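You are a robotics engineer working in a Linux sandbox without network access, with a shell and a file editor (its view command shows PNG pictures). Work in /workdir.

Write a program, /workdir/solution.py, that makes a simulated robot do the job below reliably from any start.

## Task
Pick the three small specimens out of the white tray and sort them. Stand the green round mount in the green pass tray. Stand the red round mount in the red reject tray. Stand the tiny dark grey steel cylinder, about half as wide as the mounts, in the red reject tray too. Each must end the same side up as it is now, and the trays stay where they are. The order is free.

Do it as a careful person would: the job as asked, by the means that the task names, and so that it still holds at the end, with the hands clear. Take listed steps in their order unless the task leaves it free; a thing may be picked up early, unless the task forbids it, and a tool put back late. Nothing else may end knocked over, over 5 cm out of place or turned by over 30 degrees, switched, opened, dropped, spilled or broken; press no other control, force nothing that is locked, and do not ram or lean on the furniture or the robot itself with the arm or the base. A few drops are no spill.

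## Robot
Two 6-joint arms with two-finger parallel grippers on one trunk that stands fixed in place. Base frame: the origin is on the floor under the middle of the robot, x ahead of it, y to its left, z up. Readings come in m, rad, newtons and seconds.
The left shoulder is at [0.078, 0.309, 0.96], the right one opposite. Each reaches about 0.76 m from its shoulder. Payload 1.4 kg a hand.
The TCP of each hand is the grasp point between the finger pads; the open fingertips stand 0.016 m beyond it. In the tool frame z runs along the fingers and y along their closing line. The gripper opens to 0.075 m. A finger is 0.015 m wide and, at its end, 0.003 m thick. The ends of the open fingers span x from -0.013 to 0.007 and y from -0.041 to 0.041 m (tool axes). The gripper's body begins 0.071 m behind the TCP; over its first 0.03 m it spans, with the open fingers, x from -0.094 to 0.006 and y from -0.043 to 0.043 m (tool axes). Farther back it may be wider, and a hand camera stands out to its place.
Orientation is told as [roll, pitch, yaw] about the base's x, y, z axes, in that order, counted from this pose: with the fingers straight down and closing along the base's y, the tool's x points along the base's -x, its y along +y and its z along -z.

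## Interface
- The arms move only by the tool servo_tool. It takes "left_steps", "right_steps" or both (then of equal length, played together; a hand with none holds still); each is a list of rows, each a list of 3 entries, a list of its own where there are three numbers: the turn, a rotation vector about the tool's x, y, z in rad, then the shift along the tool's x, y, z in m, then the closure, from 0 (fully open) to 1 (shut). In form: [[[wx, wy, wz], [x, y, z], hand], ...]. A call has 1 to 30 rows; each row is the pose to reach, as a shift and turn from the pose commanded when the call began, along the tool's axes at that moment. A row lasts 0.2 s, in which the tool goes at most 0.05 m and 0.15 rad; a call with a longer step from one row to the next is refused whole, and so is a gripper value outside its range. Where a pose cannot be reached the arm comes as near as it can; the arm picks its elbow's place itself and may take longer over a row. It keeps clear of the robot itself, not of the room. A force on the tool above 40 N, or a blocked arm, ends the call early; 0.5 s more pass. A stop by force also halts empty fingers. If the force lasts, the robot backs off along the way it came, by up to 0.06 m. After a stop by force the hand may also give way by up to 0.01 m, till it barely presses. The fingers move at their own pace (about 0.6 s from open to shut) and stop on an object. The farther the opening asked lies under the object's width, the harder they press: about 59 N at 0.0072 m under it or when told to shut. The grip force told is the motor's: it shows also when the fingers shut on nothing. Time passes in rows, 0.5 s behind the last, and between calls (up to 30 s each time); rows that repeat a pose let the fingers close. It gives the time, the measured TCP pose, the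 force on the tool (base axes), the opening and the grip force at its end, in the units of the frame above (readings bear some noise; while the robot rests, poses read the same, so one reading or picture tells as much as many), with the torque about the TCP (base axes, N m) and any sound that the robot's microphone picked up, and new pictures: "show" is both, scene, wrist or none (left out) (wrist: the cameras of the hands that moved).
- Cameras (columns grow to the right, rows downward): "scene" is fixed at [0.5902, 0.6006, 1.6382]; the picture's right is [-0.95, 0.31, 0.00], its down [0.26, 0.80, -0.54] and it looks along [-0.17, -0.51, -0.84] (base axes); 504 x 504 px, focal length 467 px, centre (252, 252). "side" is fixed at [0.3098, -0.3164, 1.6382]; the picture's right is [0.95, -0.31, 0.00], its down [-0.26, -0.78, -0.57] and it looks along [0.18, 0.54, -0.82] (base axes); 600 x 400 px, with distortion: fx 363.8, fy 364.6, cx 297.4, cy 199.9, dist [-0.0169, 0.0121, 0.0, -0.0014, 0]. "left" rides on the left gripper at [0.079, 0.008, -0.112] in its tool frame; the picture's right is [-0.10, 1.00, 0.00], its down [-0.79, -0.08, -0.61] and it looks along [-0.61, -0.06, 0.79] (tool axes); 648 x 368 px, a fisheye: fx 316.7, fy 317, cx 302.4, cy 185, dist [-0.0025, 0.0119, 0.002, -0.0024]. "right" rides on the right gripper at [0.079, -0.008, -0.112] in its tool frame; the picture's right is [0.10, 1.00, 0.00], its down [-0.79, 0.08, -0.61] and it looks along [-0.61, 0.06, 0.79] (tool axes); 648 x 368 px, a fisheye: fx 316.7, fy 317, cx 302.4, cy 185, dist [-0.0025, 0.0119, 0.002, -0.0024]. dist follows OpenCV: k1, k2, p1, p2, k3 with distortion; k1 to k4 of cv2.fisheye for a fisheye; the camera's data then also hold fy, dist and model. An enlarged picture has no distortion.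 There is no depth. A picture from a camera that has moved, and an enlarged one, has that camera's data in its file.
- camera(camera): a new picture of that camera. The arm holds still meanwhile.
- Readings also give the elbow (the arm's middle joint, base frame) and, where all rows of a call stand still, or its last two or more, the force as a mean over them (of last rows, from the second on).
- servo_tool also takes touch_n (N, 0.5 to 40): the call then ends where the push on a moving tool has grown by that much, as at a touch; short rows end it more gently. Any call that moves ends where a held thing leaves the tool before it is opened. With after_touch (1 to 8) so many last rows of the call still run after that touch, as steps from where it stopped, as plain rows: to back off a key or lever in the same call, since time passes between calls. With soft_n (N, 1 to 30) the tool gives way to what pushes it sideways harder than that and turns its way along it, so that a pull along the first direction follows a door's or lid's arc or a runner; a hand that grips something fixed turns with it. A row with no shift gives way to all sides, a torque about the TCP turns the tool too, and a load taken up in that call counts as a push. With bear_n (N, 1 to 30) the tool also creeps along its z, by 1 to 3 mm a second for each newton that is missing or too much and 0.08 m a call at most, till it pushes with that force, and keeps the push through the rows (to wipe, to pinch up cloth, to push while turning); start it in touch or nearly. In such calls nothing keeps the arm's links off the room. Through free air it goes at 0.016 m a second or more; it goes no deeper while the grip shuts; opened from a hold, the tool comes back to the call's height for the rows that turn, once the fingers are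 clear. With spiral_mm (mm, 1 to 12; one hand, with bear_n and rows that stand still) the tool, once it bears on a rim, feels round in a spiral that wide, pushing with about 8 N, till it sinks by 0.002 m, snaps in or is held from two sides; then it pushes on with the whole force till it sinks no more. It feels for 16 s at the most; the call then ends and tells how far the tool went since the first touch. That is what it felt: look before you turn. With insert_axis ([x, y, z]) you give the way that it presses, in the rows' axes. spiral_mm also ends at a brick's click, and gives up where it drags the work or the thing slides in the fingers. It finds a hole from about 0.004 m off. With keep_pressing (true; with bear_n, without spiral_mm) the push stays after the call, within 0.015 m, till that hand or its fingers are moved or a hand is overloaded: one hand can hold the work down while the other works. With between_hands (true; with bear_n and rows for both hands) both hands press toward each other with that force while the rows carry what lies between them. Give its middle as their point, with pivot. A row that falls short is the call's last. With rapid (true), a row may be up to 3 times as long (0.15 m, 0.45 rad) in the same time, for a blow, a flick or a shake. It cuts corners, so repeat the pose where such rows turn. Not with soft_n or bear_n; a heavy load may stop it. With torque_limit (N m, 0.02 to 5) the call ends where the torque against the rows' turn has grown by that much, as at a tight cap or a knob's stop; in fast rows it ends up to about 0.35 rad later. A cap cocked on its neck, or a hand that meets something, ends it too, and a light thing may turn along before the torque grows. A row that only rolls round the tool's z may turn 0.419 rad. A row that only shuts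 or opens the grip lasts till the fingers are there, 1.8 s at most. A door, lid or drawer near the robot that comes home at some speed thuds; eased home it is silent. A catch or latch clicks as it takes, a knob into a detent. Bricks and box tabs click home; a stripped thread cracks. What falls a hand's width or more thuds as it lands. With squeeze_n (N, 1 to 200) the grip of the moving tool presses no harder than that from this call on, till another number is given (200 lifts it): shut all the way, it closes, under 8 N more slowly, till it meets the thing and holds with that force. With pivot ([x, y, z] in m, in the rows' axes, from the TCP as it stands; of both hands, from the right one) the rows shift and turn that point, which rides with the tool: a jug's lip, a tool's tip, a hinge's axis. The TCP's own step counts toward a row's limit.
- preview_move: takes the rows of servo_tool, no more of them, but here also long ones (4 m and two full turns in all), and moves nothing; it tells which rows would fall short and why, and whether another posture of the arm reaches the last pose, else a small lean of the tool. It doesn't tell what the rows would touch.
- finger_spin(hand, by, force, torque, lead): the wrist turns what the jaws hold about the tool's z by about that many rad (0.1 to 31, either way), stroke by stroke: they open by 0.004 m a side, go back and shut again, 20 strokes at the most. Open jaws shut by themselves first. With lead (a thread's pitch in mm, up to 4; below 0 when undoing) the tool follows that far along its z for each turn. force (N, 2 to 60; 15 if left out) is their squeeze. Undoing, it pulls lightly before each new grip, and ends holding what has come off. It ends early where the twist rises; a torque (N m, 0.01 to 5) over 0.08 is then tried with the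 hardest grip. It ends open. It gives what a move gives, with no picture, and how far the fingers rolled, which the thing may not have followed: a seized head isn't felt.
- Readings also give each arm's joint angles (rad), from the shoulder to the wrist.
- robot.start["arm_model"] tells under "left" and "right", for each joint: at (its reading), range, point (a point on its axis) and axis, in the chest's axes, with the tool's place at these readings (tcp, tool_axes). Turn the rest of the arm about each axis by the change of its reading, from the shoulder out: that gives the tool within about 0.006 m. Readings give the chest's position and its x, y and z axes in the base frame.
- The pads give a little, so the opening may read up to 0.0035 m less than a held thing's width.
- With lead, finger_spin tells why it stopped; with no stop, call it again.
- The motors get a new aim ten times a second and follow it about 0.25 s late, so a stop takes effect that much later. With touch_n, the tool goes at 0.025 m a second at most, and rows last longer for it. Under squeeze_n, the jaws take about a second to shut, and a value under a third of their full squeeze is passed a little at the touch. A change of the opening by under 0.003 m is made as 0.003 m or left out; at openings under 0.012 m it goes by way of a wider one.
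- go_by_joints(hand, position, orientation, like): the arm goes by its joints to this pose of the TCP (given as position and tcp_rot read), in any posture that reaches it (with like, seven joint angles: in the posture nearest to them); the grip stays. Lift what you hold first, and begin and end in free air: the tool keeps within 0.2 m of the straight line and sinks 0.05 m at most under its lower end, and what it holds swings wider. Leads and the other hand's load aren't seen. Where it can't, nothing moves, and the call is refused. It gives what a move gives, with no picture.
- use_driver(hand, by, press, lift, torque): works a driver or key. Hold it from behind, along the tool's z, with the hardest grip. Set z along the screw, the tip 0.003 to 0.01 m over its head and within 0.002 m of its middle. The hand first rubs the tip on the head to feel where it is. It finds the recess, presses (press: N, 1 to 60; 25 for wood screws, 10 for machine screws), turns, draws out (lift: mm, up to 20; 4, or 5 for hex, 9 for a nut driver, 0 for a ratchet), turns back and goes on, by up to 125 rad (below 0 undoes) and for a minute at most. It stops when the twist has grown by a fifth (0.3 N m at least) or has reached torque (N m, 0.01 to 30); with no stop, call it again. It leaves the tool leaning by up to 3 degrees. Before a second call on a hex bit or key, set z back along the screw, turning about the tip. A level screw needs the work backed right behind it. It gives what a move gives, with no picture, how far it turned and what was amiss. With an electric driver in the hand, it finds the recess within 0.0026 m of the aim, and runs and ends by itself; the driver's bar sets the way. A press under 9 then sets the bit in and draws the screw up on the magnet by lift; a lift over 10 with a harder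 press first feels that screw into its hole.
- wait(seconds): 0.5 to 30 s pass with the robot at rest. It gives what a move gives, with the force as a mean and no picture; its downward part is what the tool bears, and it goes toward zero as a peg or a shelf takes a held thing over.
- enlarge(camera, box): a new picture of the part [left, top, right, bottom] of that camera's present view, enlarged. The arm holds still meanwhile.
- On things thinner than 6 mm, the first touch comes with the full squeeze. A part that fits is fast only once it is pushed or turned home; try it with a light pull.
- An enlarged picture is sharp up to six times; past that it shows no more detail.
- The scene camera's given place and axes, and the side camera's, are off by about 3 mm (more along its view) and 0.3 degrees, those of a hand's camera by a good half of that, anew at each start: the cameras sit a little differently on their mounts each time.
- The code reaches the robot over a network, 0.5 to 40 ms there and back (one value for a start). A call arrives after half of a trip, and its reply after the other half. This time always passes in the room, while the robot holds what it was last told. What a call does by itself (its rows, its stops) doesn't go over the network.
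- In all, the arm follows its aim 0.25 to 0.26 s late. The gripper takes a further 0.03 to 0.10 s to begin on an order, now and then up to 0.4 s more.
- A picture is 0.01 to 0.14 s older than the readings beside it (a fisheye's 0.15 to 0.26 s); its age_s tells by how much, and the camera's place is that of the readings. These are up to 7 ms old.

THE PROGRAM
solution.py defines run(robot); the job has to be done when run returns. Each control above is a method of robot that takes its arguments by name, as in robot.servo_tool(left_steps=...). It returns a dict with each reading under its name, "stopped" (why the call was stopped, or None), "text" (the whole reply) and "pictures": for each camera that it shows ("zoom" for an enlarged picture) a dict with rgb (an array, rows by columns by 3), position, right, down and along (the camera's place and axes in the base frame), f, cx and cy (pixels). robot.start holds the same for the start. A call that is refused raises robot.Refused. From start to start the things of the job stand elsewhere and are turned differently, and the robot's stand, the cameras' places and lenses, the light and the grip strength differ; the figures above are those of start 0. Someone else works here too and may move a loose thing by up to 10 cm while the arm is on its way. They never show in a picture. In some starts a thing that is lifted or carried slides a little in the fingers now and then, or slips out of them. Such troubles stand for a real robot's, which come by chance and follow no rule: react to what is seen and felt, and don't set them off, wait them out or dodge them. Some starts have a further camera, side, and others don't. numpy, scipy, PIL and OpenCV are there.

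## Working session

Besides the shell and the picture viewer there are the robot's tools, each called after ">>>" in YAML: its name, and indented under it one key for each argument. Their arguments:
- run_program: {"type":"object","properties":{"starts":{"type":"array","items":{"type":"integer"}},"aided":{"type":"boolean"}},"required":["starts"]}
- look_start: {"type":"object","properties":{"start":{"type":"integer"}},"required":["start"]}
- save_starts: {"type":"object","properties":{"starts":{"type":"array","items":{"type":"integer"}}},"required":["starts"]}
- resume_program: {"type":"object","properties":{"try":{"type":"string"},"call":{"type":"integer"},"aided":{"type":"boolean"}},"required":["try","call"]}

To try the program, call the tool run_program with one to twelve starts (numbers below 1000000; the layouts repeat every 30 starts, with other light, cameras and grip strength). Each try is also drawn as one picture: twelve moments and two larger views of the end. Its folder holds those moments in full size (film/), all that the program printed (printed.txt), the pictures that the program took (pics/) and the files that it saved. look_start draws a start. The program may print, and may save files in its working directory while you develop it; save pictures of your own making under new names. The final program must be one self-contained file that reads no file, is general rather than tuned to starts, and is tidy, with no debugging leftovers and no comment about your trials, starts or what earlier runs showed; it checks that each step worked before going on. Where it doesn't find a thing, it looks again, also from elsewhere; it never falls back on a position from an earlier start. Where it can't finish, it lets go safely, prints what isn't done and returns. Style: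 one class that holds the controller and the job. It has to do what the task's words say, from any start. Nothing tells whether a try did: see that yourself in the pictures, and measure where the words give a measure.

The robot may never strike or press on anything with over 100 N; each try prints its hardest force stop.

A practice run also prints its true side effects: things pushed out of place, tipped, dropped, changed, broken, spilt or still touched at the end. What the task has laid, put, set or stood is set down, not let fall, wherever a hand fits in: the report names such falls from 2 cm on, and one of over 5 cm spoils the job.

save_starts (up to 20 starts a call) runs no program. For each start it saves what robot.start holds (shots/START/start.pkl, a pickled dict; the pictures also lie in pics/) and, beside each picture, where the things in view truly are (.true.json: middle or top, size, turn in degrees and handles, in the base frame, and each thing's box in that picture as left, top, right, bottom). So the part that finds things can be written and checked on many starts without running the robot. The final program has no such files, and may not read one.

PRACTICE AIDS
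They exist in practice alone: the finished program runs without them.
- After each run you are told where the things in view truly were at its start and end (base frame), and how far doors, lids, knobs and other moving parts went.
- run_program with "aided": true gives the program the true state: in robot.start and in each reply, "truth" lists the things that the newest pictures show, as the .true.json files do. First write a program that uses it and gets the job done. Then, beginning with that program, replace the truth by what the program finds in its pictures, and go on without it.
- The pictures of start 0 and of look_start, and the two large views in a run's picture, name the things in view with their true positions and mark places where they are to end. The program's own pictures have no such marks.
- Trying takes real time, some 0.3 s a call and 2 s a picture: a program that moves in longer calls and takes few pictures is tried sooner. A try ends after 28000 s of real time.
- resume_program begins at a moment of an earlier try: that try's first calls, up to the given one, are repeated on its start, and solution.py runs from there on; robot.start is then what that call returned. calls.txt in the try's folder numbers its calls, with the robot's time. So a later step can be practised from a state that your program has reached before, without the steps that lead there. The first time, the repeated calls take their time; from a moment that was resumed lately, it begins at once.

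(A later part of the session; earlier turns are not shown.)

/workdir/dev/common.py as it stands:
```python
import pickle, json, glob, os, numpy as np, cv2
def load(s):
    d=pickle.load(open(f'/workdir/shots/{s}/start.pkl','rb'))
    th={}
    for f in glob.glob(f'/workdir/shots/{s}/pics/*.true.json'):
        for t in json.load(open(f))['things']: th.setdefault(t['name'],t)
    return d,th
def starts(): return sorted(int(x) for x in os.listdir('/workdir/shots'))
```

View /workdir/dev/scene0.png

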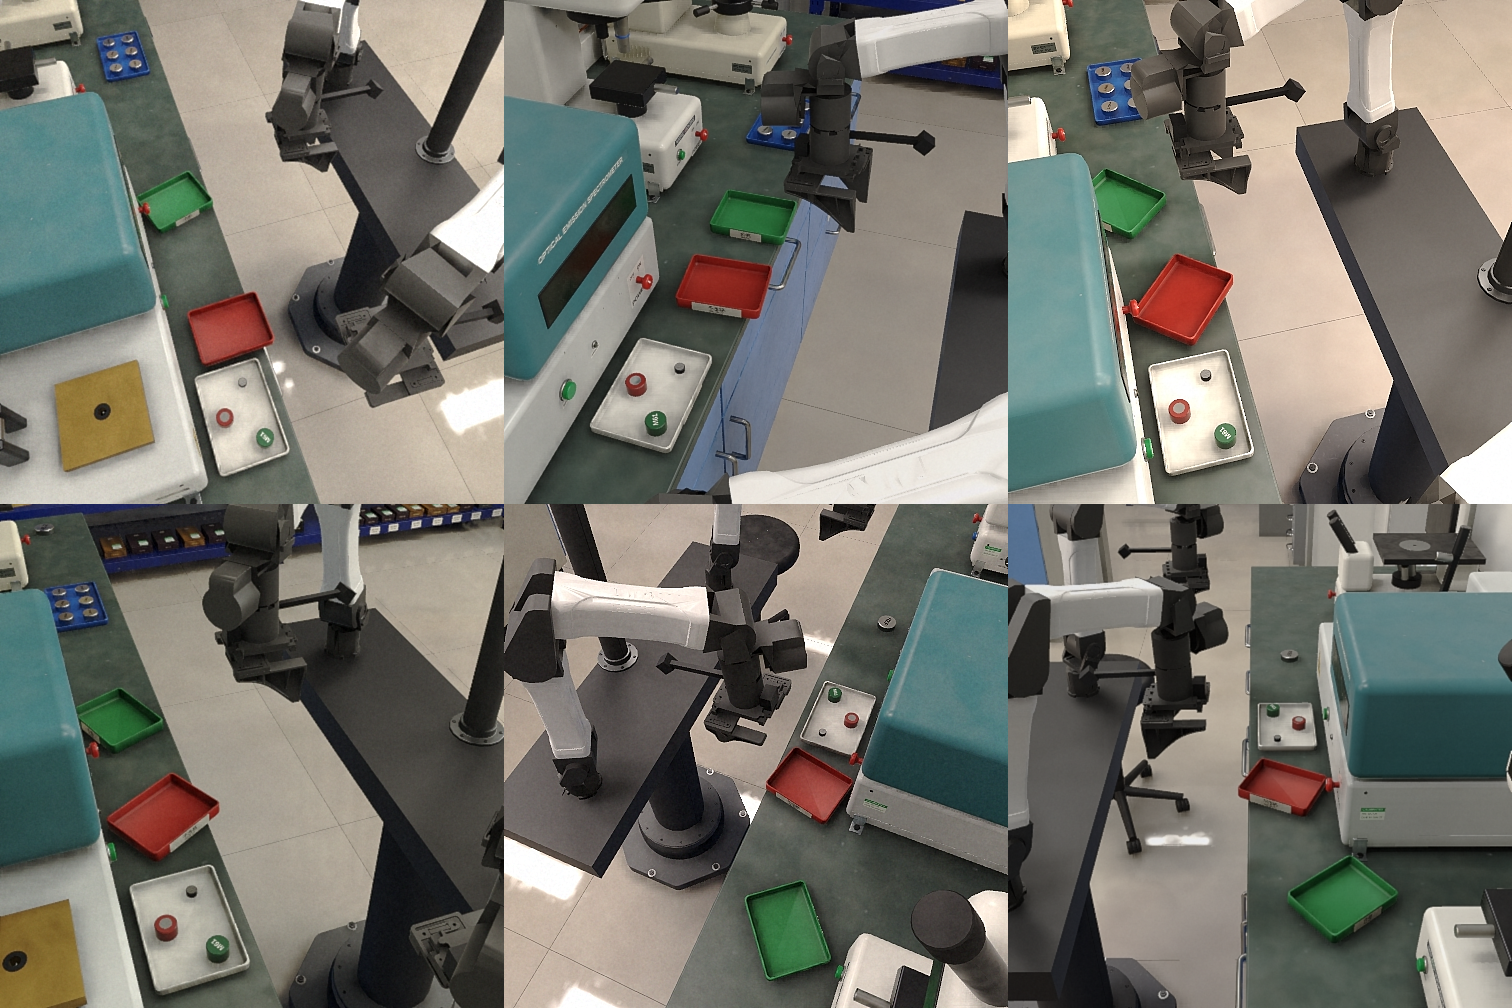

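View /workdir/dev/scene1.png

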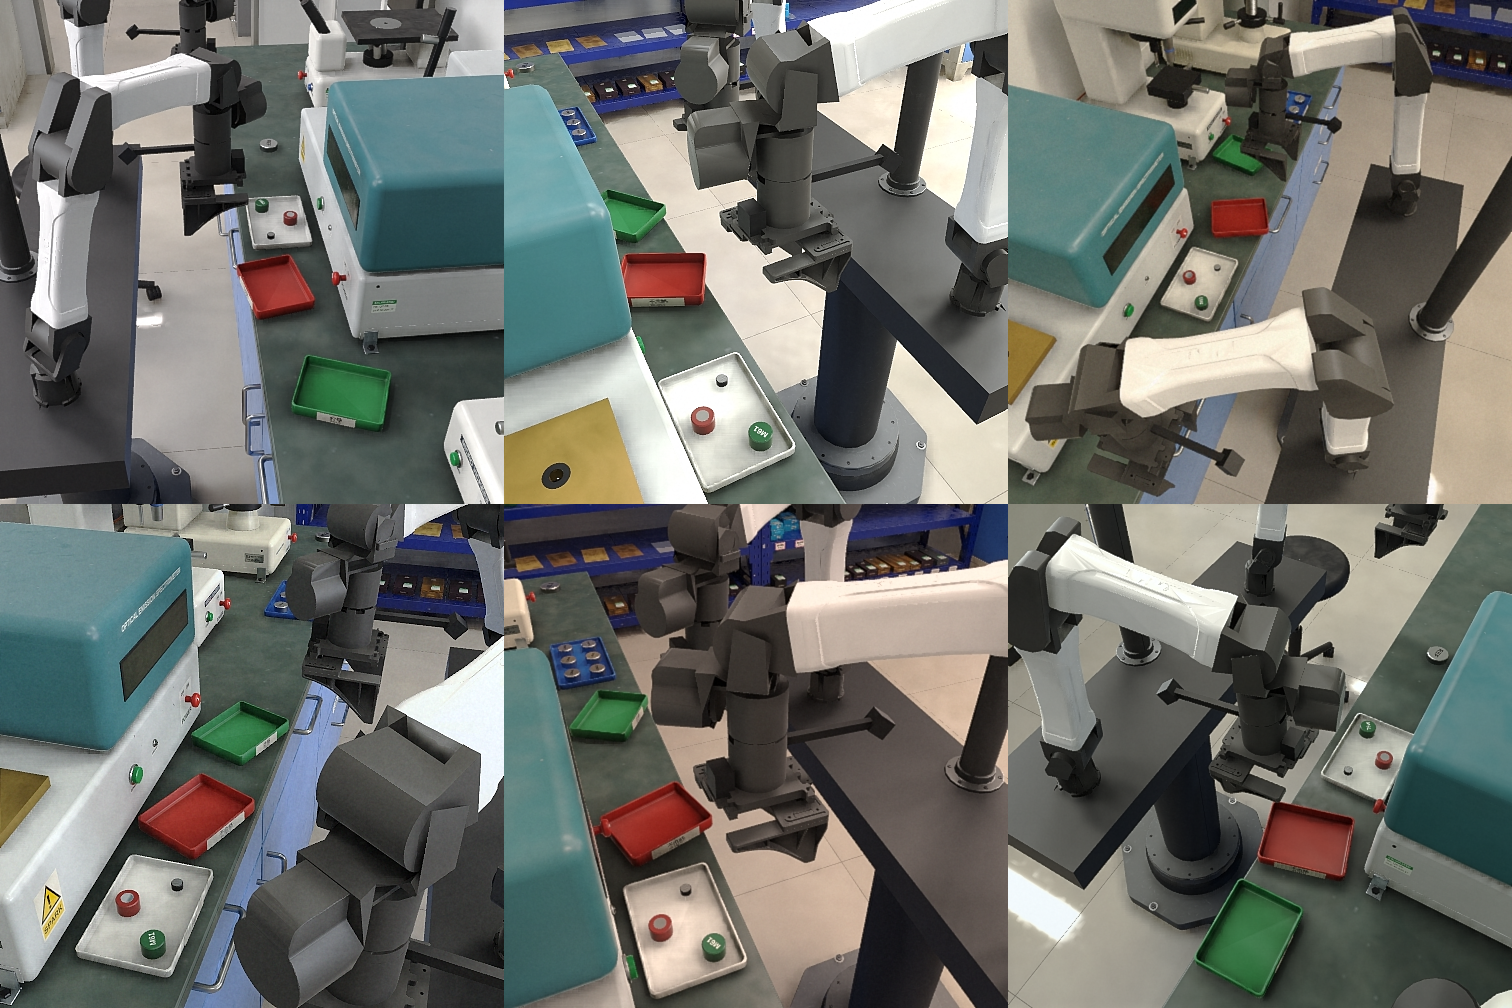

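View /workdir/dev/scene2.png

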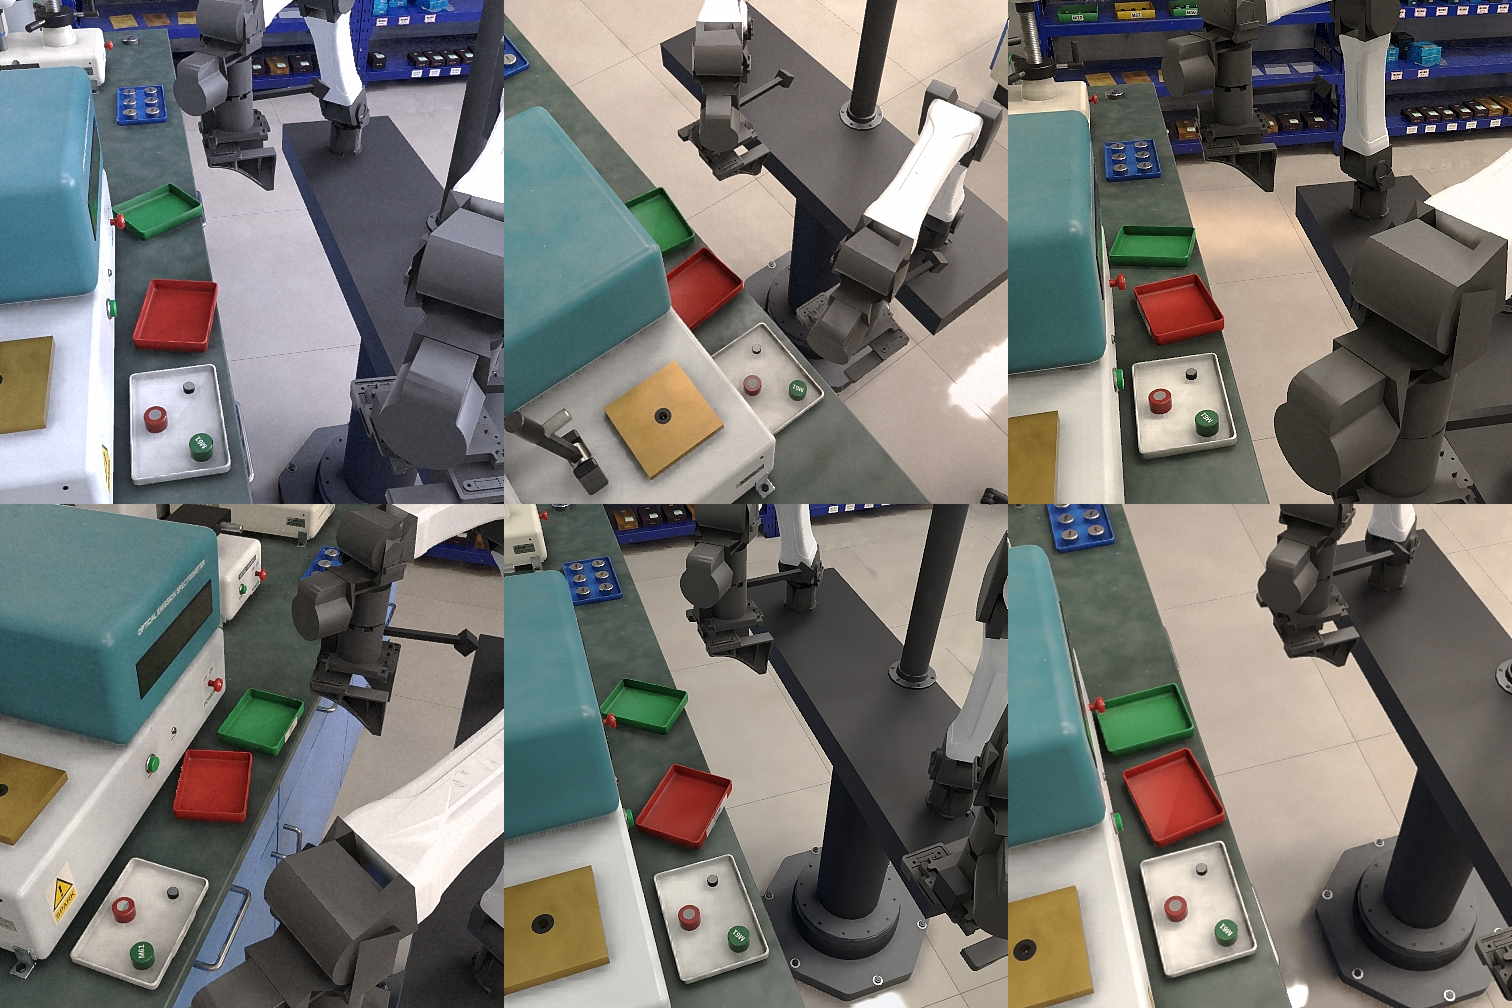

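```bash
cd /workdir; cat > solution.py <<'E'
import numpy as np, pickle
def run(robot):
    out=[]
    def keep(n,r):
        out.append((n,r)); print(n, r['text'][:1500]); return r
    keep('z1',robot.enlarge(camera='scene',box=[100,40,300,240]))
    keep('z2',robot.enlarge(camera='right',box=[160,100,440,368]))
    keep('c',robot.servo_tool(right_steps=[[[0,0,0],[0,0,0],1.0]]*5,show='wrist'))
    keep('z3',robot.enlarge(camera='scene',box=[160,160,260,260]))
    keep('p',robot.preview_move(right_steps=[[[0,0.6,0],[0,0,0],1.0],[[0,-0.6,0],[0,0,0],1.0],[[0,-0.6,0],[-0.6,0,0],1.0]]))
    pickle.dump(out,open('out.pkl','wb'))
E
```

```text
(no output)
```

>>> run_program:
  starts: [6]
  aided: true

```text
start 6: the program ran to its end; ended at 2 s after 5 calls; force stops 0; side effects: none; picture: runs/002_start6/film.png
truly, at the start (base frame, m): etched resin mount middle [0.423, 0.215, 0.814], turned -61.0 degrees; green pass tray middle [0.49, -0.307, 0.811], turned -21.0 degrees; polished resin mount middle [0.477, 0.163, 0.814], turned -101.0 degrees; red reject tray middle [0.417, -0.045, 0.811], turned -79.0 degrees; bolt section middle [0.43, 0.113, 0.809], turned -180.0 degrees; spectrometer setting sample middle [0.47, 0.483, 0.807], turned -100.0 degrees; spectrometer power switch middle [0.515, -0.12, 0.885], turned to 0.0 degrees (shut 0.0, open 70.0); spectrometer spark button middle [0.523, 0.1, 0.89], slid to -0.0 (shut 0.0, open 0.003); white mount tray middle [0.45, 0.163, 0.807], turned -90.0 degrees; microscope picture button middle [0.603, 0.68, 0.865], slid to -0.0 (shut 0.0, open 0.003)
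truly, at the end (base frame, m): etched resin mount middle [0.423, 0.215, 0.814], turned -61.0 degrees; green pass tray middle [0.49, -0.307, 0.811], turned -21.0 degrees; polished resin mount middle [0.477, 0.163, 0.814], turned -101.0 degrees; red reject tray middle [0.417, -0.045, 0.811], turned -79.0 degrees; bolt section middle [0.43, 0.113, 0.809], turned -180.0 degrees; spectrometer setting sample middle [0.47, 0.483, 0.807], turned -100.0 degrees; spectrometer power switch middle [0.515, -0.12, 0.885], turned to 0.0 degrees (shut 0.0, open 70.0); spectrometer spark button middle [0.523, 0.1, 0.89], slid to -0.0 (shut 0.0, open 0.003); white mount tray middle [0.45, 0.163, 0.807], turned -90.0 degrees; microscope picture button middle [0.603, 0.68, 0.865], slid to -0.0 (shut 0.0, open 0.003)
truly, parts that move: spectrometer power switch turns from 0 (shut) to 70 (open) degrees: 0 at the start, 0 to 0 on the way, 0 at the end; spectrometer spark button slides from 0 (shut) to 3 (open) mm: -0 at the start, -0 to -0 on the way, -0 at the end; microscope picture button slides from 0 (shut) to 3 (open) mm: -0 at the start, -0 to -0 on the way, -0 at the end
z1 2.52 times; it has an f, cx and cy of its own
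z2 1.90 times; it has an f, cx and cy of its own
c t: 2.2
left_position: [0.2529, 0.4757, 0.9789]
left_tcp_rot: [0.012, 0.001, 0.002]
left_force: [0.3, 0.0, 0.1]
left_mean force: [-0.02, -0.03, 0.01]
left_torque: [0.01, 0.0, -0.04]
left_finger_gap: 0.0749
left_gripper_force: 0.0
left_joint angles: [-0.632, 0.08, 0.0, 1.747, 1.307, 1.581, -0.63]
left_elbow: [0.093, 0.3241, 1.223]
right_position: [0.2651, -0.0694, 1.005]
right_tcp_rot: [0.0, -0.007, 0.002]
right_force: [0.5, 0.0, -1.0]
right_mean force: [-0.05, -0.02, -0.09]
right_torque: [-0.01, 0.01, -0.02]
right_finger_gap: 0.0
right_gripper_force: 41.7
right_joint angles: [0.749, 0.26, 0.0, 1.429, 1.447, 1.574, 0.747]
right_elbow: [0.1241, -0.24, 1.2152]
right joints allow a turn about the tool's z of: [1.222, -2.967]
chest position: [0.0001, -0.0, 0.96]
chest axes: [[1.0, 0.0, 0.0], [0.0, 1.0, 0.0], [0.0, 0.0, 1.0]]
z3 5.04 times; it has an f, cx and cy of its own
p right hand would fall short: row 1, 2, 3 (row 1: joint 4 at its end (1 is at the shoulder); short by 0.002 m and 0.471 rad; no clear posture reaches the last pose from here)
```

```bash
cd /workdir; ls -R runs/002_start6; cat runs/002_start6/calls.txt; python3 -c "
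import pickle,cv2,numpy as np
o=pickle.load(open('runs/002_start6/out.pkl','rb'))
ims=[]
for n,r in o:
    print(n,[k for k in r], {c:(p['rgb'].shape,p['f'],p['cx'],p['cy'],list(p)) for c,p in r['pictures'].items()})
    for c,p in r['pictures'].items(): ims.append(p['rgb'])
H=max(i.shape[0] for i in ims);W=max(i.shape[1] for i in ims)
ims=[cv2.copyMakeBorder(i,0,H-i.shape[0],0,W-i.shape[1],0) for i in ims]
m=np.vstack([np.hstack(ims[:2]),np.hstack(ims[2:4])])
m=(255*(m/255.)**0.6).astype('uint8')
cv2.imwrite('dev/a.png',m[:,:,::-1])
"
```

```text
runs/002_start6:
calls.txt
film
film.png
out.pkl
pics
printed.txt
solution.py

runs/002_start6/film:
00_0s.png
01_0s.png
02_0s.png
03_0s.png
04_0s.png
05_0s.png
06_2s.png
07_2s.png
08_2s.png
09_2s.png
10_2s.png
11_2s.png

runs/002_start6/pics:
000_left.json
000_left.png
000_right.json
000_right.png
000_scene.json
000_scene.png
000_side.json
000_side.png
001_zoom.json
001_zoom.png
002_zoom.json
002_zoom.png
003_right.json
003_right.png
004_zoom.json
004_zoom.png
1 0.1 s enlarge
2 0.1 s enlarge
3 2.2 s servo_tool
4 2.3 s enlarge
5 2.3 s preview_move
z1 ['stopped', 'text', '2.52 times; it has an f, cx and cy of its own', 'truth', 'pictures'] {'zoom': ((504, 504, 3), 1744.8, 383.0, 534.2, ['position', 'right', 'down', 'along', 'f', 'cx', 'cy', 'age_s', 'rgb'])}
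z2 ['stopped', 'text', '1.90 times; it has an f, cx and cy of its own', 'truth', 'pictures'] {'zoom': ((648, 648, 3), 600.8, 330.2, 200.4, ['position', 'right', 'down', 'along', 'f', 'cx', 'cy', 'age_s', 'rgb'])}
c ['stopped', 'text', 't', 'left_position', 'left_tcp_rot', 'left_force', 'left_mean force', 'left_torque', 'left_finger_gap', 'left_gripper_force', 'left_joint angles', 'left_elbow', 'right_position', 'right_tcp_rot', 'right_force', 'right_mean force', 'right_torque', 'right_finger_gap', 'right_gripper_force', 'right_joint angles', 'right_elbow', "right joints allow a turn about the tool's z of", 'chest position', 'chest axes', 'truth', 'pictures'] {'right': ((368, 648, 3), 316.7, 302.4, 185.0, ['position', 'right', 'down', 'along', 'f', 'cx', 'cy', 'fy', 'dist', 'model', 'age_s', 'rgb'])}
z3 ['stopped', 'text', '5.04 times; it has an f, cx and cy of its own', 'truth', 'pictures'] {'zoom': ((504, 504, 3), 3489.5, 463.7, 463.7, ['position', 'right', 'down', 'along', 'f', 'cx', 'cy', 'age_s', 'rgb'])}
p ['stopped', 'text', 'right hand would fall short', 'truth', 'pictures'] {}
```

View /workdir/dev/a.png

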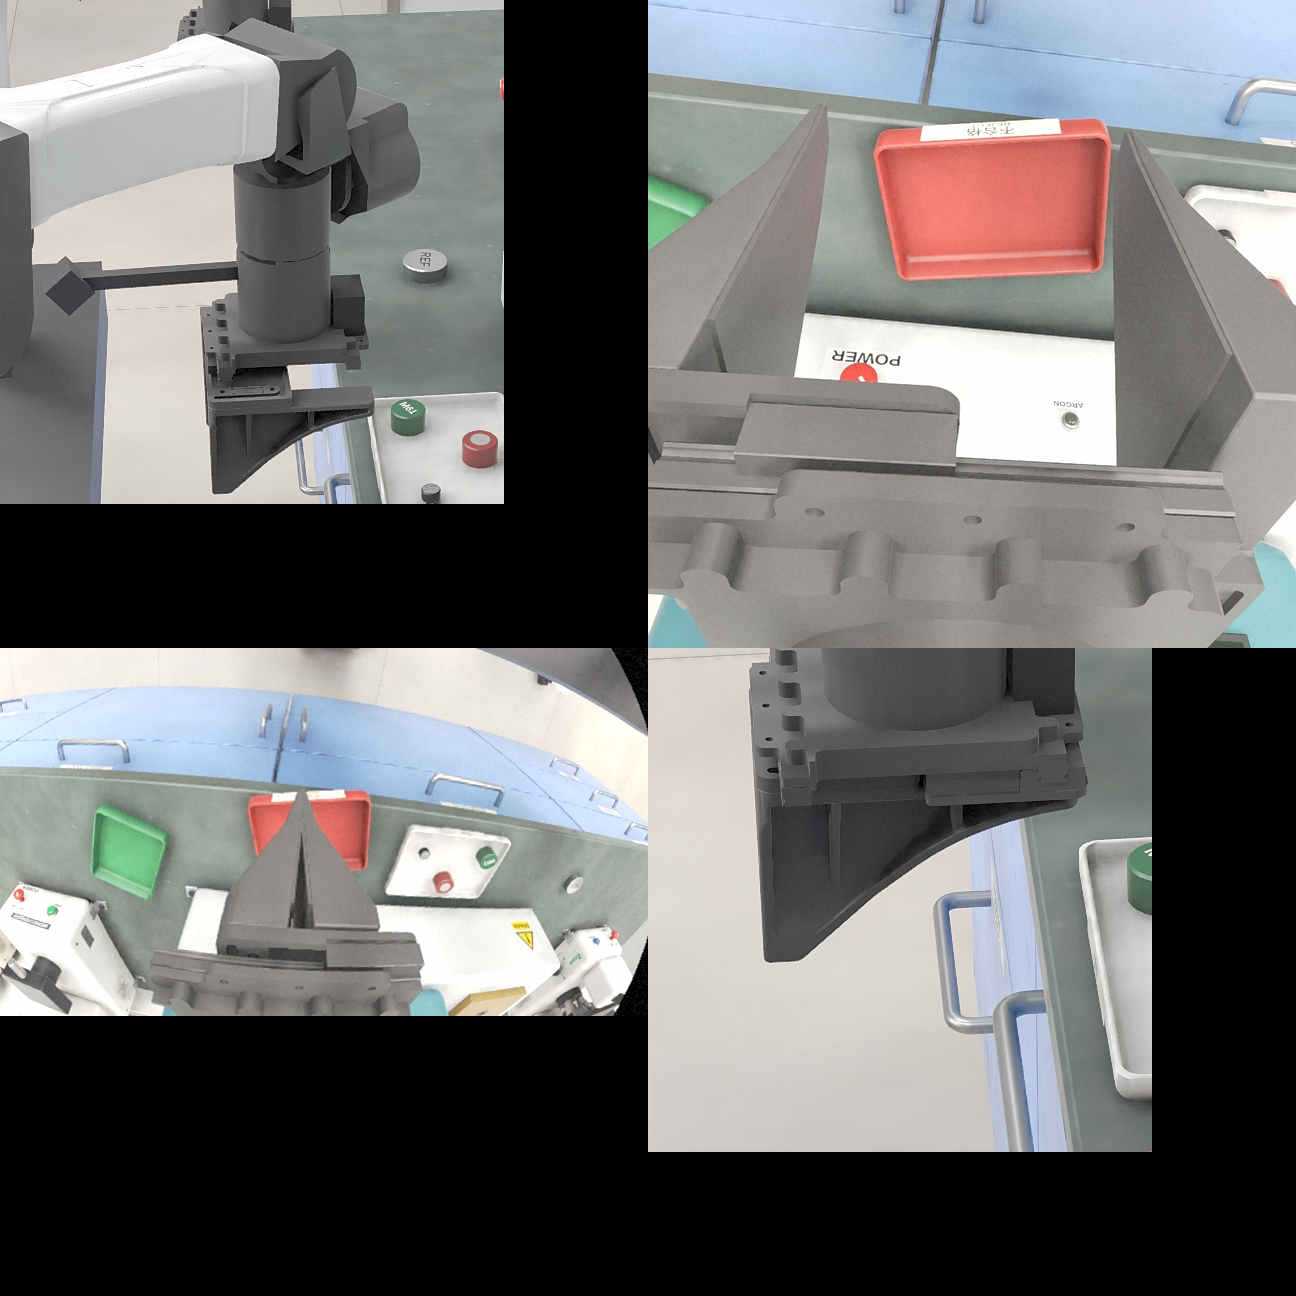

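```bash
cd /workdir/dev; cat > kin.py <<'E'
import numpy as np
from scipy.spatial.transform import Rotation as Rot
from scipy.optimize import least_squares
R0=np.diag([-1.,1,-1])
def rv(v): return Rot.from_rotvec(v).as_matrix()
def rpy(a): return Rot.from_euler('xyz',a).as_matrix()@R0
def lean(pitch,yaw): return rpy([0,-pitch,yaw])
class Arm:
    def __init__(s,start,side):
        m=start['arm_model'][side]
        s.at=np.array(m['at']); s.rng=np.array(m['range']); s.pt=np.array(m['point']); s.ax=np.array(m['axis'])
        s.tcp=np.array(m['tcp']); s.R=np.array(m['tool_axes']).T
        s.c=np.array(start['chest position']); s.C=np.array(start['chest axes']).T
        s.idx=[0,1,3,4,5,6]
    def frames(s,q):
        R=s.C.copy(); t=s.c.copy(); out={}
        for i in s.idx:
            r=rv(s.ax[i]/np.linalg.norm(s.ax[i])*(q[i]-s.at[i]))
            t=t+R@(s.pt[i]-r@s.pt[i]); R=R@r
            out[i]=(R@s.pt[i]+t,R@s.ax[i])
        return R@s.tcp+t,R@s.R,out
    def ik(s,p,R,q0=None):
        q=np.array(s.at if q0 is None else q0,float)
        for it in range(60):
            P,Q,o=s.frames(q)
            e=np.r_[p-P,0.2*Rot.from_matrix(R@Q.T).as_rotvec()]
            if np.linalg.norm(e)<1e-5: break
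            J=np.array([np.r_[np.cross(o[i][1],P-o[i][0]),0.2*o[i][1]] for i in s.idx]).T
            d=np.linalg.solve(J.T@J+1e-4*np.eye(6),J.T@e)
            d*=min(1,0.4/np.abs(d).max())
            q[s.idx]+=d; q=np.clip(q,s.rng[:,0],s.rng[:,1])
        return q,np.linalg.norm(e)
E
python3 -c "
from common import *; from kin import *
np.set_printoptions(precision=2,suppress=True,linewidth=200)
for s in starts():
    d,th=load(s)
    line=f'{s:2d} '
    for side in ('left','right'):
        a=Arm(d,side); line+=side[0].upper()+': '
        for n in ['etched resin mount','polished resin mount','bolt section','red reject tray','green pass tray']:
            p=np.array(th[n]['centre']); p[2]=0.82
            q,e=a.ik(p,lean(np.radians(40),0))
            line+=('  --  ' if e>1e-3 else f'{q[3]:5.2f} ')
    print(line)
d,th=load(0); a=Arm(d,'left')
for y in np.arange(0.3,-0.45,-0.1):
  for yaw in (0,-0.3,-0.6,-0.9):
    q,e=a.ik(np.array([0.5,y,0.82]),lean(np.radians(40),yaw)); print(round(y,2),yaw,q,round(e,3))
"

```

```text
 0 L:  1.82  1.63  1.94  1.99  0.53 R:   --    --    --    --   1.52 
 1 L:  1.77  1.31  1.39   --    --  R:   --    --   1.24  1.87  1.93 
 2 L:  2.20  1.84  1.85  1.02   --  R:  1.12  1.23  1.69  2.16  2.01 
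 3 L:  2.20  1.88  2.00  1.47   --  R:   --    --   0.64  1.65  2.07 
 4 L:  2.20  1.83  1.84  1.08   --  R:  1.14  1.24  1.69  2.09  2.03 
 5 L:  2.23  1.94  2.10  1.63   --  R:   --    --    --   1.46  1.74 
 6 L:  2.39  2.08  2.15  1.61   --  R:   --    --   1.15  1.99  2.15 
 7 L:  2.43  2.21  2.38  1.75   --  R:   --    --    --   1.74  2.28 
 8 L:  2.13  1.75  1.74  0.36   --  R:  1.30  1.37  1.79  2.25  1.94 
 9 L:  2.20  1.97  2.19  1.89  0.83 R:   --    --    --   0.58  1.86 
10 L:  2.18  1.81  1.81  0.98   --  R:  1.19  1.28  1.73  2.18  2.17 
11 L:  2.07  1.68  1.65   --    --  R:  1.43  1.48  1.88  2.32  2.38 
12 L:  2.43  2.21  2.38  2.07   --  R:   --    --    --   1.28  2.25 
13 L:  2.40  2.21  2.41  2.09  1.51 R:   --    --    --   1.09  1.98 
14 L:  2.19  1.83  1.83  0.91   --  R:  1.15  1.25  1.70  2.22  2.31 
15 L:  2.16  1.96  2.20  1.76  1.02 R:   --    --    --   0.92  1.84 
16 L:  2.38  2.20  2.41  2.20  0.93 R:   --    --    --   0.96  2.14 
17 L:  1.98  1.65  1.81  1.37   --  R:   --    --    --   1.13  1.67 
18 L:  2.19  1.97  2.19  1.96  1.23 R:   --    --    --   0.24  1.81 
19 L:  2.10  1.93  2.19  2.00  1.63 R:   --    --    --    --   1.43 
0.3 0 [-0.    0.43  0.    2.11 -0.09  1.57 -0.  ] 0.0
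0.3 -0.3 [-0.06  0.44  0.    2.08 -0.05  1.34 -0.28] 0.0
0.3 -0.6 [-0.11  0.49  0.    1.99  0.1   1.14 -0.58] 0.0
0.3 -0.9 [-0.14  0.56  0.    1.84  0.34  0.98 -0.92] 0.0
0.2 0 [ 0.27  0.47  0.    2.04 -0.05  1.74  0.21] 0.0
0.2 -0.3 [ 0.21  0.47  0.    2.05 -0.07  1.51 -0.07] 0.0
0.2 -0.6 [ 0.15  0.49  0.    2.01  0.    1.29 -0.35] 0.0
0.2 -0.9 [ 0.11  0.53  0.    1.9   0.17  1.1  -0.66] 0.0
0.1 0 [0.5  0.59 0.   1.83 0.09 1.88 0.4 ] 0.0
0.1 -0.3 [ 0.45  0.56  0.    1.89 -0.    1.67  0.11] 0.0
0.1 -0.6 [ 0.4   0.57  0.    1.88  0.01  1.44 -0.16] 0.0
0.1 -0.9 [ 0.35  0.6   0.    1.82  0.11  1.23 -0.44] 0.0
-0.0 0 [0.69 0.78 0.   1.48 0.31 1.99 0.56] 0.0
-0.0 -0.3 [0.64 0.73 0.   1.59 0.16 1.79 0.27] 0.0
-0.0 -0.6 [ 0.6   0.72  0.    1.62  0.11  1.57 -0.  ] 0.0
-0.0 -0.9 [ 0.55  0.73  0.    1.58  0.16  1.35 -0.27] 0.0
-0.1 0 [0.83 1.11 0.   0.85 0.67 2.06 0.7 ] 0.0
-0.1 -0.3 [0.8  1.   0.   1.08 0.42 1.88 0.39] 0.0
-0.1 -0.6 [0.76 0.96 0.   1.18 0.32 1.67 0.12] 0.0
-0.1 -0.9 [ 0.72  0.96  0.    1.17  0.32  1.45 -0.14] 0.0
-0.2 0 [0.94 1.53 0.   0.03 1.05 2.11 0.78] 0.047
-0.2 -0.3 [0.91 1.53 0.   0.03 0.94 1.95 0.48] 0.028
-0.2 -0.6 [0.88 1.54 0.   0.03 0.87 1.75 0.21] 0.017
-0.2 -0.9 [ 0.84  1.52  0.    0.08  0.84  1.53 -0.04] 0.014
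-0.3 0 [1.02 1.56 0.   0.03 0.99 2.13 0.83] 0.116
-0.3 -0.3 [1.   1.56 0.   0.03 0.87 1.99 0.54] 0.096
-0.3 -0.6 [0.97 1.56 0.   0.03 0.79 1.8  0.28] 0.083
-0.3 -0.9 [0.94 1.56 0.   0.03 0.77 1.6  0.03] 0.078
-0.4 0 [1.08 1.58 0.   0.03 0.92 2.15 0.87] 0.19
-0.4 -0.3 [1.07 1.58 0.   0.03 0.8  2.01 0.58] 0.17
-0.4 -0.6 [1.05 1.59 0.   0.03 0.72 1.84 0.32] 0.156
-0.4 -0.9 [1.02 1.59 0.   0.03 0.68 1.64 0.09] 0.15
```

```bash
cd /workdir/dev; cat >> common.py <<'E'
def proj(p,X):
    X=np.atleast_2d(X)-p['position']
    x,y,z=X@p['right'],X@p['down'],X@p['along']
    if p.get('model')=='fisheye':
        r=np.hypot(x,y)+1e-12; t=np.arctan2(r,z); k=p['dist']
        td=t*(1+k[0]*t**2+k[1]*t**4+k[2]*t**6+k[3]*t**8); a,b=x*td/r,y*td/r
    else:
        a,b=x/z,y/z
        if p.get('model')=='radial':
            k=p['dist']; r2=a*a+b*b; g=1+k[0]*r2+k[1]*r2**2+k[4]*r2**3
            a,b=a*g+2*k[2]*a*b+k[3]*(r2+2*a*a),b*g+k[2]*(r2+2*b*b)+2*k[3]*a*b
    return np.c_[p['cx']+p['f']*a,p['cy']+p.get('fy',p['f'])*b]
def poly(im,p,X,col,sc=1,closed=True):
    X=np.array(X,float); 
    if closed: X=np.vstack([X,X[:1]])
    P=np.vstack([np.linspace(X[i],X[i+1],10) for i in range(len(X)-1)])
    cv2.polylines(im,[np.round((proj(p,P)*sc-0.5)*16).astype(np.int32)],False,col,1,cv2.LINE_AA,4)
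def box(im,p,lo,hi,col,sc=1,R=np.eye(3),t=0):
    x0,y0,z0=lo;x1,y1,z1=hi
    T=lambda X:np.array(X)@R.T+t
    for z in (z0,z1): poly(im,p,T([[x0,y0,z],[x1,y0,z],[x1,y1,z],[x0,y1,z]]),col,sc)
    for x in (x0,x1):
        for y in (y0,y1): poly(im,p,T([[x,y,z0],[x,y,z1]]),col,sc,False)
E
python3 -c "
from common import *
ims=[]
for s in (5,9):
    d,th=load(s); p=d['pictures']['scene']; im=cv2.resize(p['rgb'],None,fx=1.5,fy=1.5)
    x,y,_=th['spectrometer power switch']['pivot']
    box(im,p,[x,y-0.05,0.81],[x+0.45,y+0.52,0.93],(255,255,0),1.5)
    box(im,p,[x+0.005,y-0.045,0.93],[x+0.45,y+0.29,1.08],(255,0,255),1.5)
    poly(im,p,[[x-0.15,-0.6,0.8],[x-0.15,0.8,0.8]],(0,255,255),1.5,False)
    ims.append(im)
cv2.imwrite('a.png',np.hstack(ims)[:,:,::-1])
"
```

```text
(no output)
```

View /workdir/dev/a.png

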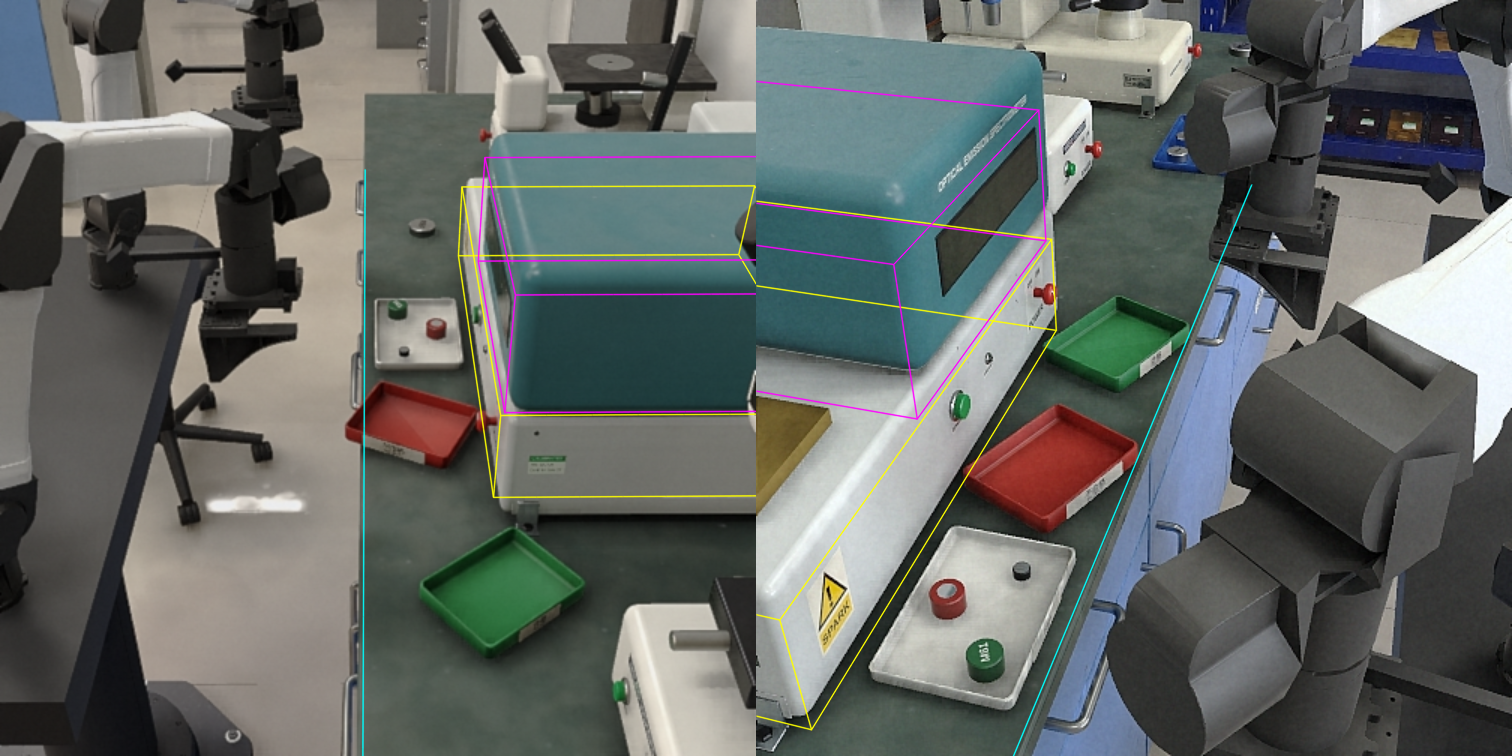

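```bash
cd /workdir; cat > dev/explore_base.py <<'E'
import numpy as np, pickle
from scipy.spatial.transform import Rotation as Rot
np.set_printoptions(precision=4,suppress=True,linewidth=200)
R0=np.diag([-1.,1,-1])
def rpy(a): return Rot.from_euler('xyz',a).as_matrix()@R0
def lean(pitch,yaw): return rpy([0,-np.radians(pitch),np.radians(yaw)])
def logm(R): return Rot.from_matrix(R).as_rotvec()
def expm(v): return Rot.from_rotvec(v).as_matrix()
def proj(p,X):
    X=np.atleast_2d(X)-p['position']
    x,y,z=X@p['right'],X@p['down'],X@p['along']
    if p.get('model')=='fisheye':
        r=np.hypot(x,y)+1e-12; t=np.arctan2(r,z); k=p['dist']
        td=t*(1+k[0]*t**2+k[1]*t**4+k[2]*t**6+k[3]*t**8); a,b=x*td/r,y*td/r
    else: a,b=x/z,y/z
    return np.c_[p['cx']+p['f']*a,p['cy']+p.get('fy',p['f'])*b]
class X:
    def __init__(s,robot):
        s.r=robot; s.last=robot.start; s.out=[]
        s.cmd={h:s.pose(h) for h in ('left','right')}; s.grip={'left':0.,'right':0.}
        s.truth={t['name']:t for t in robot.start.get('truth',[])}
    def pose(s,h): return np.array(s.last[h+'_position']),rpy(s.last[h+'_tcp_rot'])
    def keep(s,n,r):
        s.out.append((n,r,s.last)); return r
    def send(s,h,p,R,grip=None,speed=0.03,hold=1,**kw):
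        p0,Q=s.cmd[h]; d=Q.T@(p-p0); w=logm(Q.T@R)
        if grip is not None: s.grip[h]=grip
        n=max(1,int(np.ceil(max(np.linalg.norm(d)/speed,np.linalg.norm(w)/0.12))))
        rows=[[list(w*k/n),list(d*k/n),s.grip[h]] for k in list(range(1,n+1))+[n]*hold]
        s.last=s.r.servo_tool(**{h+'_steps':rows},**kw); s.cmd[h]=(p,R)
        P,M=s.pose(h)
        print('t %.1f'%s.last['t'],h,'cmd',p,'meas-cmd mm',(P-p)*1000,'deg',np.degrees(logm(M@R.T)).round(1),'F',s.last[h+'_force'],'gap',s.last[h+'_finger_gap'],s.last[h+'_gripper_force'],s.last['stopped'])
        return s.last
    def go(s,h,p,R,n=3,tol=0.001,**kw):
        p=np.array(p,float)
        for i in range(n):
            P,M=s.pose(h); c,Q=s.cmd[h]
            if i and np.linalg.norm(P-p)<tol: break
            s.send(h,p+(c-P),R@M.T@Q if i else R,**kw)
        print('   -> err',(s.pose(h)[0]-p)*1000)
    def zoom(s,cam,pic,X,half):
        u,v=proj(pic,X)[0]
        return s.r.enlarge(camera=cam,box=[int(u-half),int(v-half),int(u+half),int(v+half)])
    def save(s): pickle.dump(s.out,open('out.pkl','wb'))
E
cat dev/explore_base.py > solution.py; cat >> solution.py <<'E'
def run(robot):
    x=X(robot); T=x.truth; sc=robot.start['pictures']['scene']
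    x.go('right',[0.2,-0.25,1.0],lean(0,0),n=1)
    red=np.array(T['polished resin mount']['centre'])
    R=lean(40,0)
    x.go('left',red+[-0.15,0,0.14],R,n=2,grip=0.35)
    x.keep('far',robot.camera(camera='left'))
    x.go('left',red+[-0.05,0,0.08],R,n=3)
    x.keep('mid',robot.camera(camera='left'))
    x.keep('mid_s',x.zoom('scene',sc,red+[-0.08,0,0.15],130))
    x.go('left',red+[-0.02,0,0.045],R,n=4)
    r=x.keep('near',robot.camera(camera='left'))
    x.keep('near_z',robot.enlarge(camera='left',box=[200,60,400,260]))
    x.keep('near_s',x.zoom('scene',sc,red+[-0.06,0,0.12],110))
    p0=x.cmd['left'][0]
    for d in ([0,0.002,0],[0,0.004,0],[0,0.006,0],[0,0.008,0],[0,0.01,0],[0,0.008,0],[0,0.006,0],[0,0.004,0],[0,0.002,0],[0,0,0],[0,0,0.002],[0,0,0.004],[0,0,0.006],[0,0,0.008],[0,0,0.010],[0,0,0.012],[0,0,0.010],[0,0,0.008],[0,0,0.006],[0,0,0.004],[0,0,0.002],[0,0,0]):
        x.send('left',p0+d,x.cmd['left'][1])
    print(x.last['text'])
    x.save()
E
```

```text
(no output)
```

>>> run_program:
  starts: [6]
  aided: true

```text
start 6: the program ran to its end; ended at 32 s after 36 calls; force stops 0; side effects: none; picture: runs/003_start6/film.png
truly, at the start (base frame, m): etched resin mount middle [0.423, 0.215, 0.814], turned -61.0 degrees; green pass tray middle [0.49, -0.307, 0.811], turned -21.0 degrees; polished resin mount middle [0.477, 0.163, 0.814], turned -101.0 degrees; red reject tray middle [0.417, -0.045, 0.811], turned -79.0 degrees; bolt section middle [0.43, 0.113, 0.809], turned -180.0 degrees; spectrometer setting sample middle [0.47, 0.483, 0.807], turned -100.0 degrees; spectrometer power switch middle [0.515, -0.12, 0.885], turned to 0.0 degrees (shut 0.0, open 70.0); spectrometer spark button middle [0.523, 0.1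, 0.89], slid to -0.0 (shut 0.0, open 0.003); white mount tray middle [0.45, 0.163, 0.807], turned -90.0 degrees; microscope picture button middle [0.603, 0.68, 0.865], slid to -0.0 (shut 0.0, open 0.003)
truly, at the end (base frame, m): etched resin mount middle [0.423, 0.215, 0.814], turned -61.0 degrees; green pass tray middle [0.49, -0.307, 0.811], turned -21.0 degrees; polished resin mount middle [0.477, 0.163, 0.814], turned -101.0 degrees; red reject tray middle [0.417, -0.045, 0.811], turned -79.0 degrees; bolt section middle [0.43, 0.113, 0.809], turned -180.0 degrees; white mount tray middle [0.45, 0.163, 0.807], turned -90.0 degrees; spectrometer spark button middle [0.523, 0.1, 0.89], slid to -0.0 (shut 0.0, open 0.003); second hardness bench drawer middle [0.54, 0.21, 0.665], slid to 0.0 (shut 0.0, open 0.38); spectrometer power switch middle [0.515, -0.12, 0.885], turned to 0.0 degrees (shut 0.0, open 70.0); spectrometer setting sample middle [0.47, 0.483, 0.807], turned -100.0 degrees; spark stand clamp lever middle [0.773, 0.28, 1.107], turned to 100.0 degrees (shut -4.0, open 100.0)
truly, parts that move: spectrometer power switch turns from 0 (shut) to 70 (open) degrees: 0 at the start, 0 to 0 on the way, 0 at the end; spectrometer spark button slides from 0 (shut) to 3 (open) mm: -0 at the start, -0 to -0 on the way, -0 at the end; microscope picture button slides from 0 (shut) to 3 (open) mm: -0 at the start, -0 to -0 on the way, -0 at the end; second hardness bench drawer slides from 0 (shut) to 380 (open) mm: 0 at the start, 0 to 0 on the way, 0 at the end; spark stand clamp lever turns from -4 (shut) to 100 (open) degrees: 100 at the start, 100 to 100 on the way, 100 at the end
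2 -0.6] deg [ 0.2  0.3 -0.1] F [-1.9, 2.0, -1.0] gap 0.0489 0.0 None
t 20.9 left cmd [0.4606 0.1627 0.8588] meas-cmd mm [-1.1  1.6  0.7] deg [ 0.   0.  -0.1] F [-2.7, 2.5, 0.5] gap 0.0489 0.1 None
t 21.9 left cmd [0.4606 0.1627 0.8608] meas-cmd mm [-1.2  1.8 -1.2] deg [ 0.   0.1 -0.1] F [-2.4, 1.9, -0.2] gap 0.0489 0.1 None
t 22.8 left cmd [0.4606 0.1627 0.8628] meas-cmd mm [-0.6  1.3 -1.5] deg [ 0.1  0.2 -0. ] F [-4.9, 2.7, -0.2] gap 0.0489 0.1 None
t 23.7 left cmd [0.4606 0.1627 0.8648] meas-cmd mm [-1.2  1.6 -3.7] deg [ 0.2  0.3 -0.1] F [-0.4, 1.5, -0.9] gap 0.0489 0.1 None
t 24.7 left cmd [0.4606 0.1627 0.8668] meas-cmd mm [-0.7  1.1 -4.5] deg [ 0.1  0.4 -0.1] F [0.1, 0.8, -1.7] gap 0.0489 0.1 None
t 25.6 left cmd [0.4606 0.1627 0.8688] meas-cmd mm [-1.8  1.7 -6.9] deg [ 0.3  0.8 -0. ] F [0.0, 0.4, -1.9] gap 0.0489 0.1 None
t 26.5 left cmd [0.4606 0.1627 0.8708] meas-cmd mm [-1.2  1.7 -7.7] deg [ 0.3  0.8 -0. ] F [-0.2, -0.3, -1.7] gap 0.0489 0.1 None
t 27.5 left cmd [0.4606 0.1627 0.8688] meas-cmd mm [-1.2  1.7 -5.7] deg [ 0.3  0.8 -0. ] F [1.1, -0.1, -2.2] gap 0.0489 0.1 None
t 28.4 left cmd [0.4606 0.1627 0.8668] meas-cmd mm [-1.3  1.6 -3.8] deg [ 0.3  0.8 -0. ] F [0.5, -0.1, -0.9] gap 0.0489 0.1 None
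t 29.3 left cmd [0.4606 0.1627 0.8648] meas-cmd mm [-0.8  1.3 -1.6] deg [ 0.3  0.7 -0.1] F [1.1, -0.3, 0.4] gap 0.0489 0.0 None
t 30.2 left cmd [0.4606 0.1627 0.8628] meas-cmd mm [0.1 0.7 0.7] deg [ 0.2  0.4 -0. ] F [1.7, -0.7, 0.5] gap 0.0489 0.0 None
t 31.2 left cmd [0.4606 0.1627 0.8608] meas-cmd mm [ 1.3 -0.   2.9] deg [-0.1 -0.1 -0.2] F [-0.2, 0.8, 1.6] gap 0.0489 0.1 None
t 32.1 left cmd [0.4606 0.1627 0.8588] meas-cmd mm [ 1.6 -0.   4.6] deg [-0.1 -0.2 -0.1] F [0.2, -0.9, 1.8] gap 0.0489 0.1 None
t: 32.1
left_position: [0.4622, 0.1627, 0.8634]
left_tcp_rot: [-0.004, -0.707, 0.0]
left_force: [0.2, -0.9, 1.8]
left_torque: [-0.01, 0.04, -0.07]
left_finger_gap: 0.0489
left_gripper_force: 0.1
left_joint angles: [0.394, 0.295, 0.0, 2.086, 0.093, 1.819, 0.305]
left_elbow: [0.1491, 0.2628, 1.2131]
right_position: [0.2018, -0.2506, 1.0009]
right_tcp_rot: [-0.006, -0.009, 0.0]
right_force: [0.6, -0.3, 0.7]
right_torque: [-0.05, -0.04, -0.01]
right_finger_gap: 0.0749
right_gripper_force: 0.1
right_joint angles: [0.265, -0.307, 0.0, 2.0, 1.442, 1.578, 0.265]
right_elbow: [0.002, -0.3161, 1.212]
left joints allow a turn about the tool's z of: [2.443, -1.745]
chest position: [0.0001, -0.0, 0.96]
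chest axes: [[1.0, 0.0, 0.0], [0.0, 1.0, 0.0], [0.0, 0.0, 1.0]]
```

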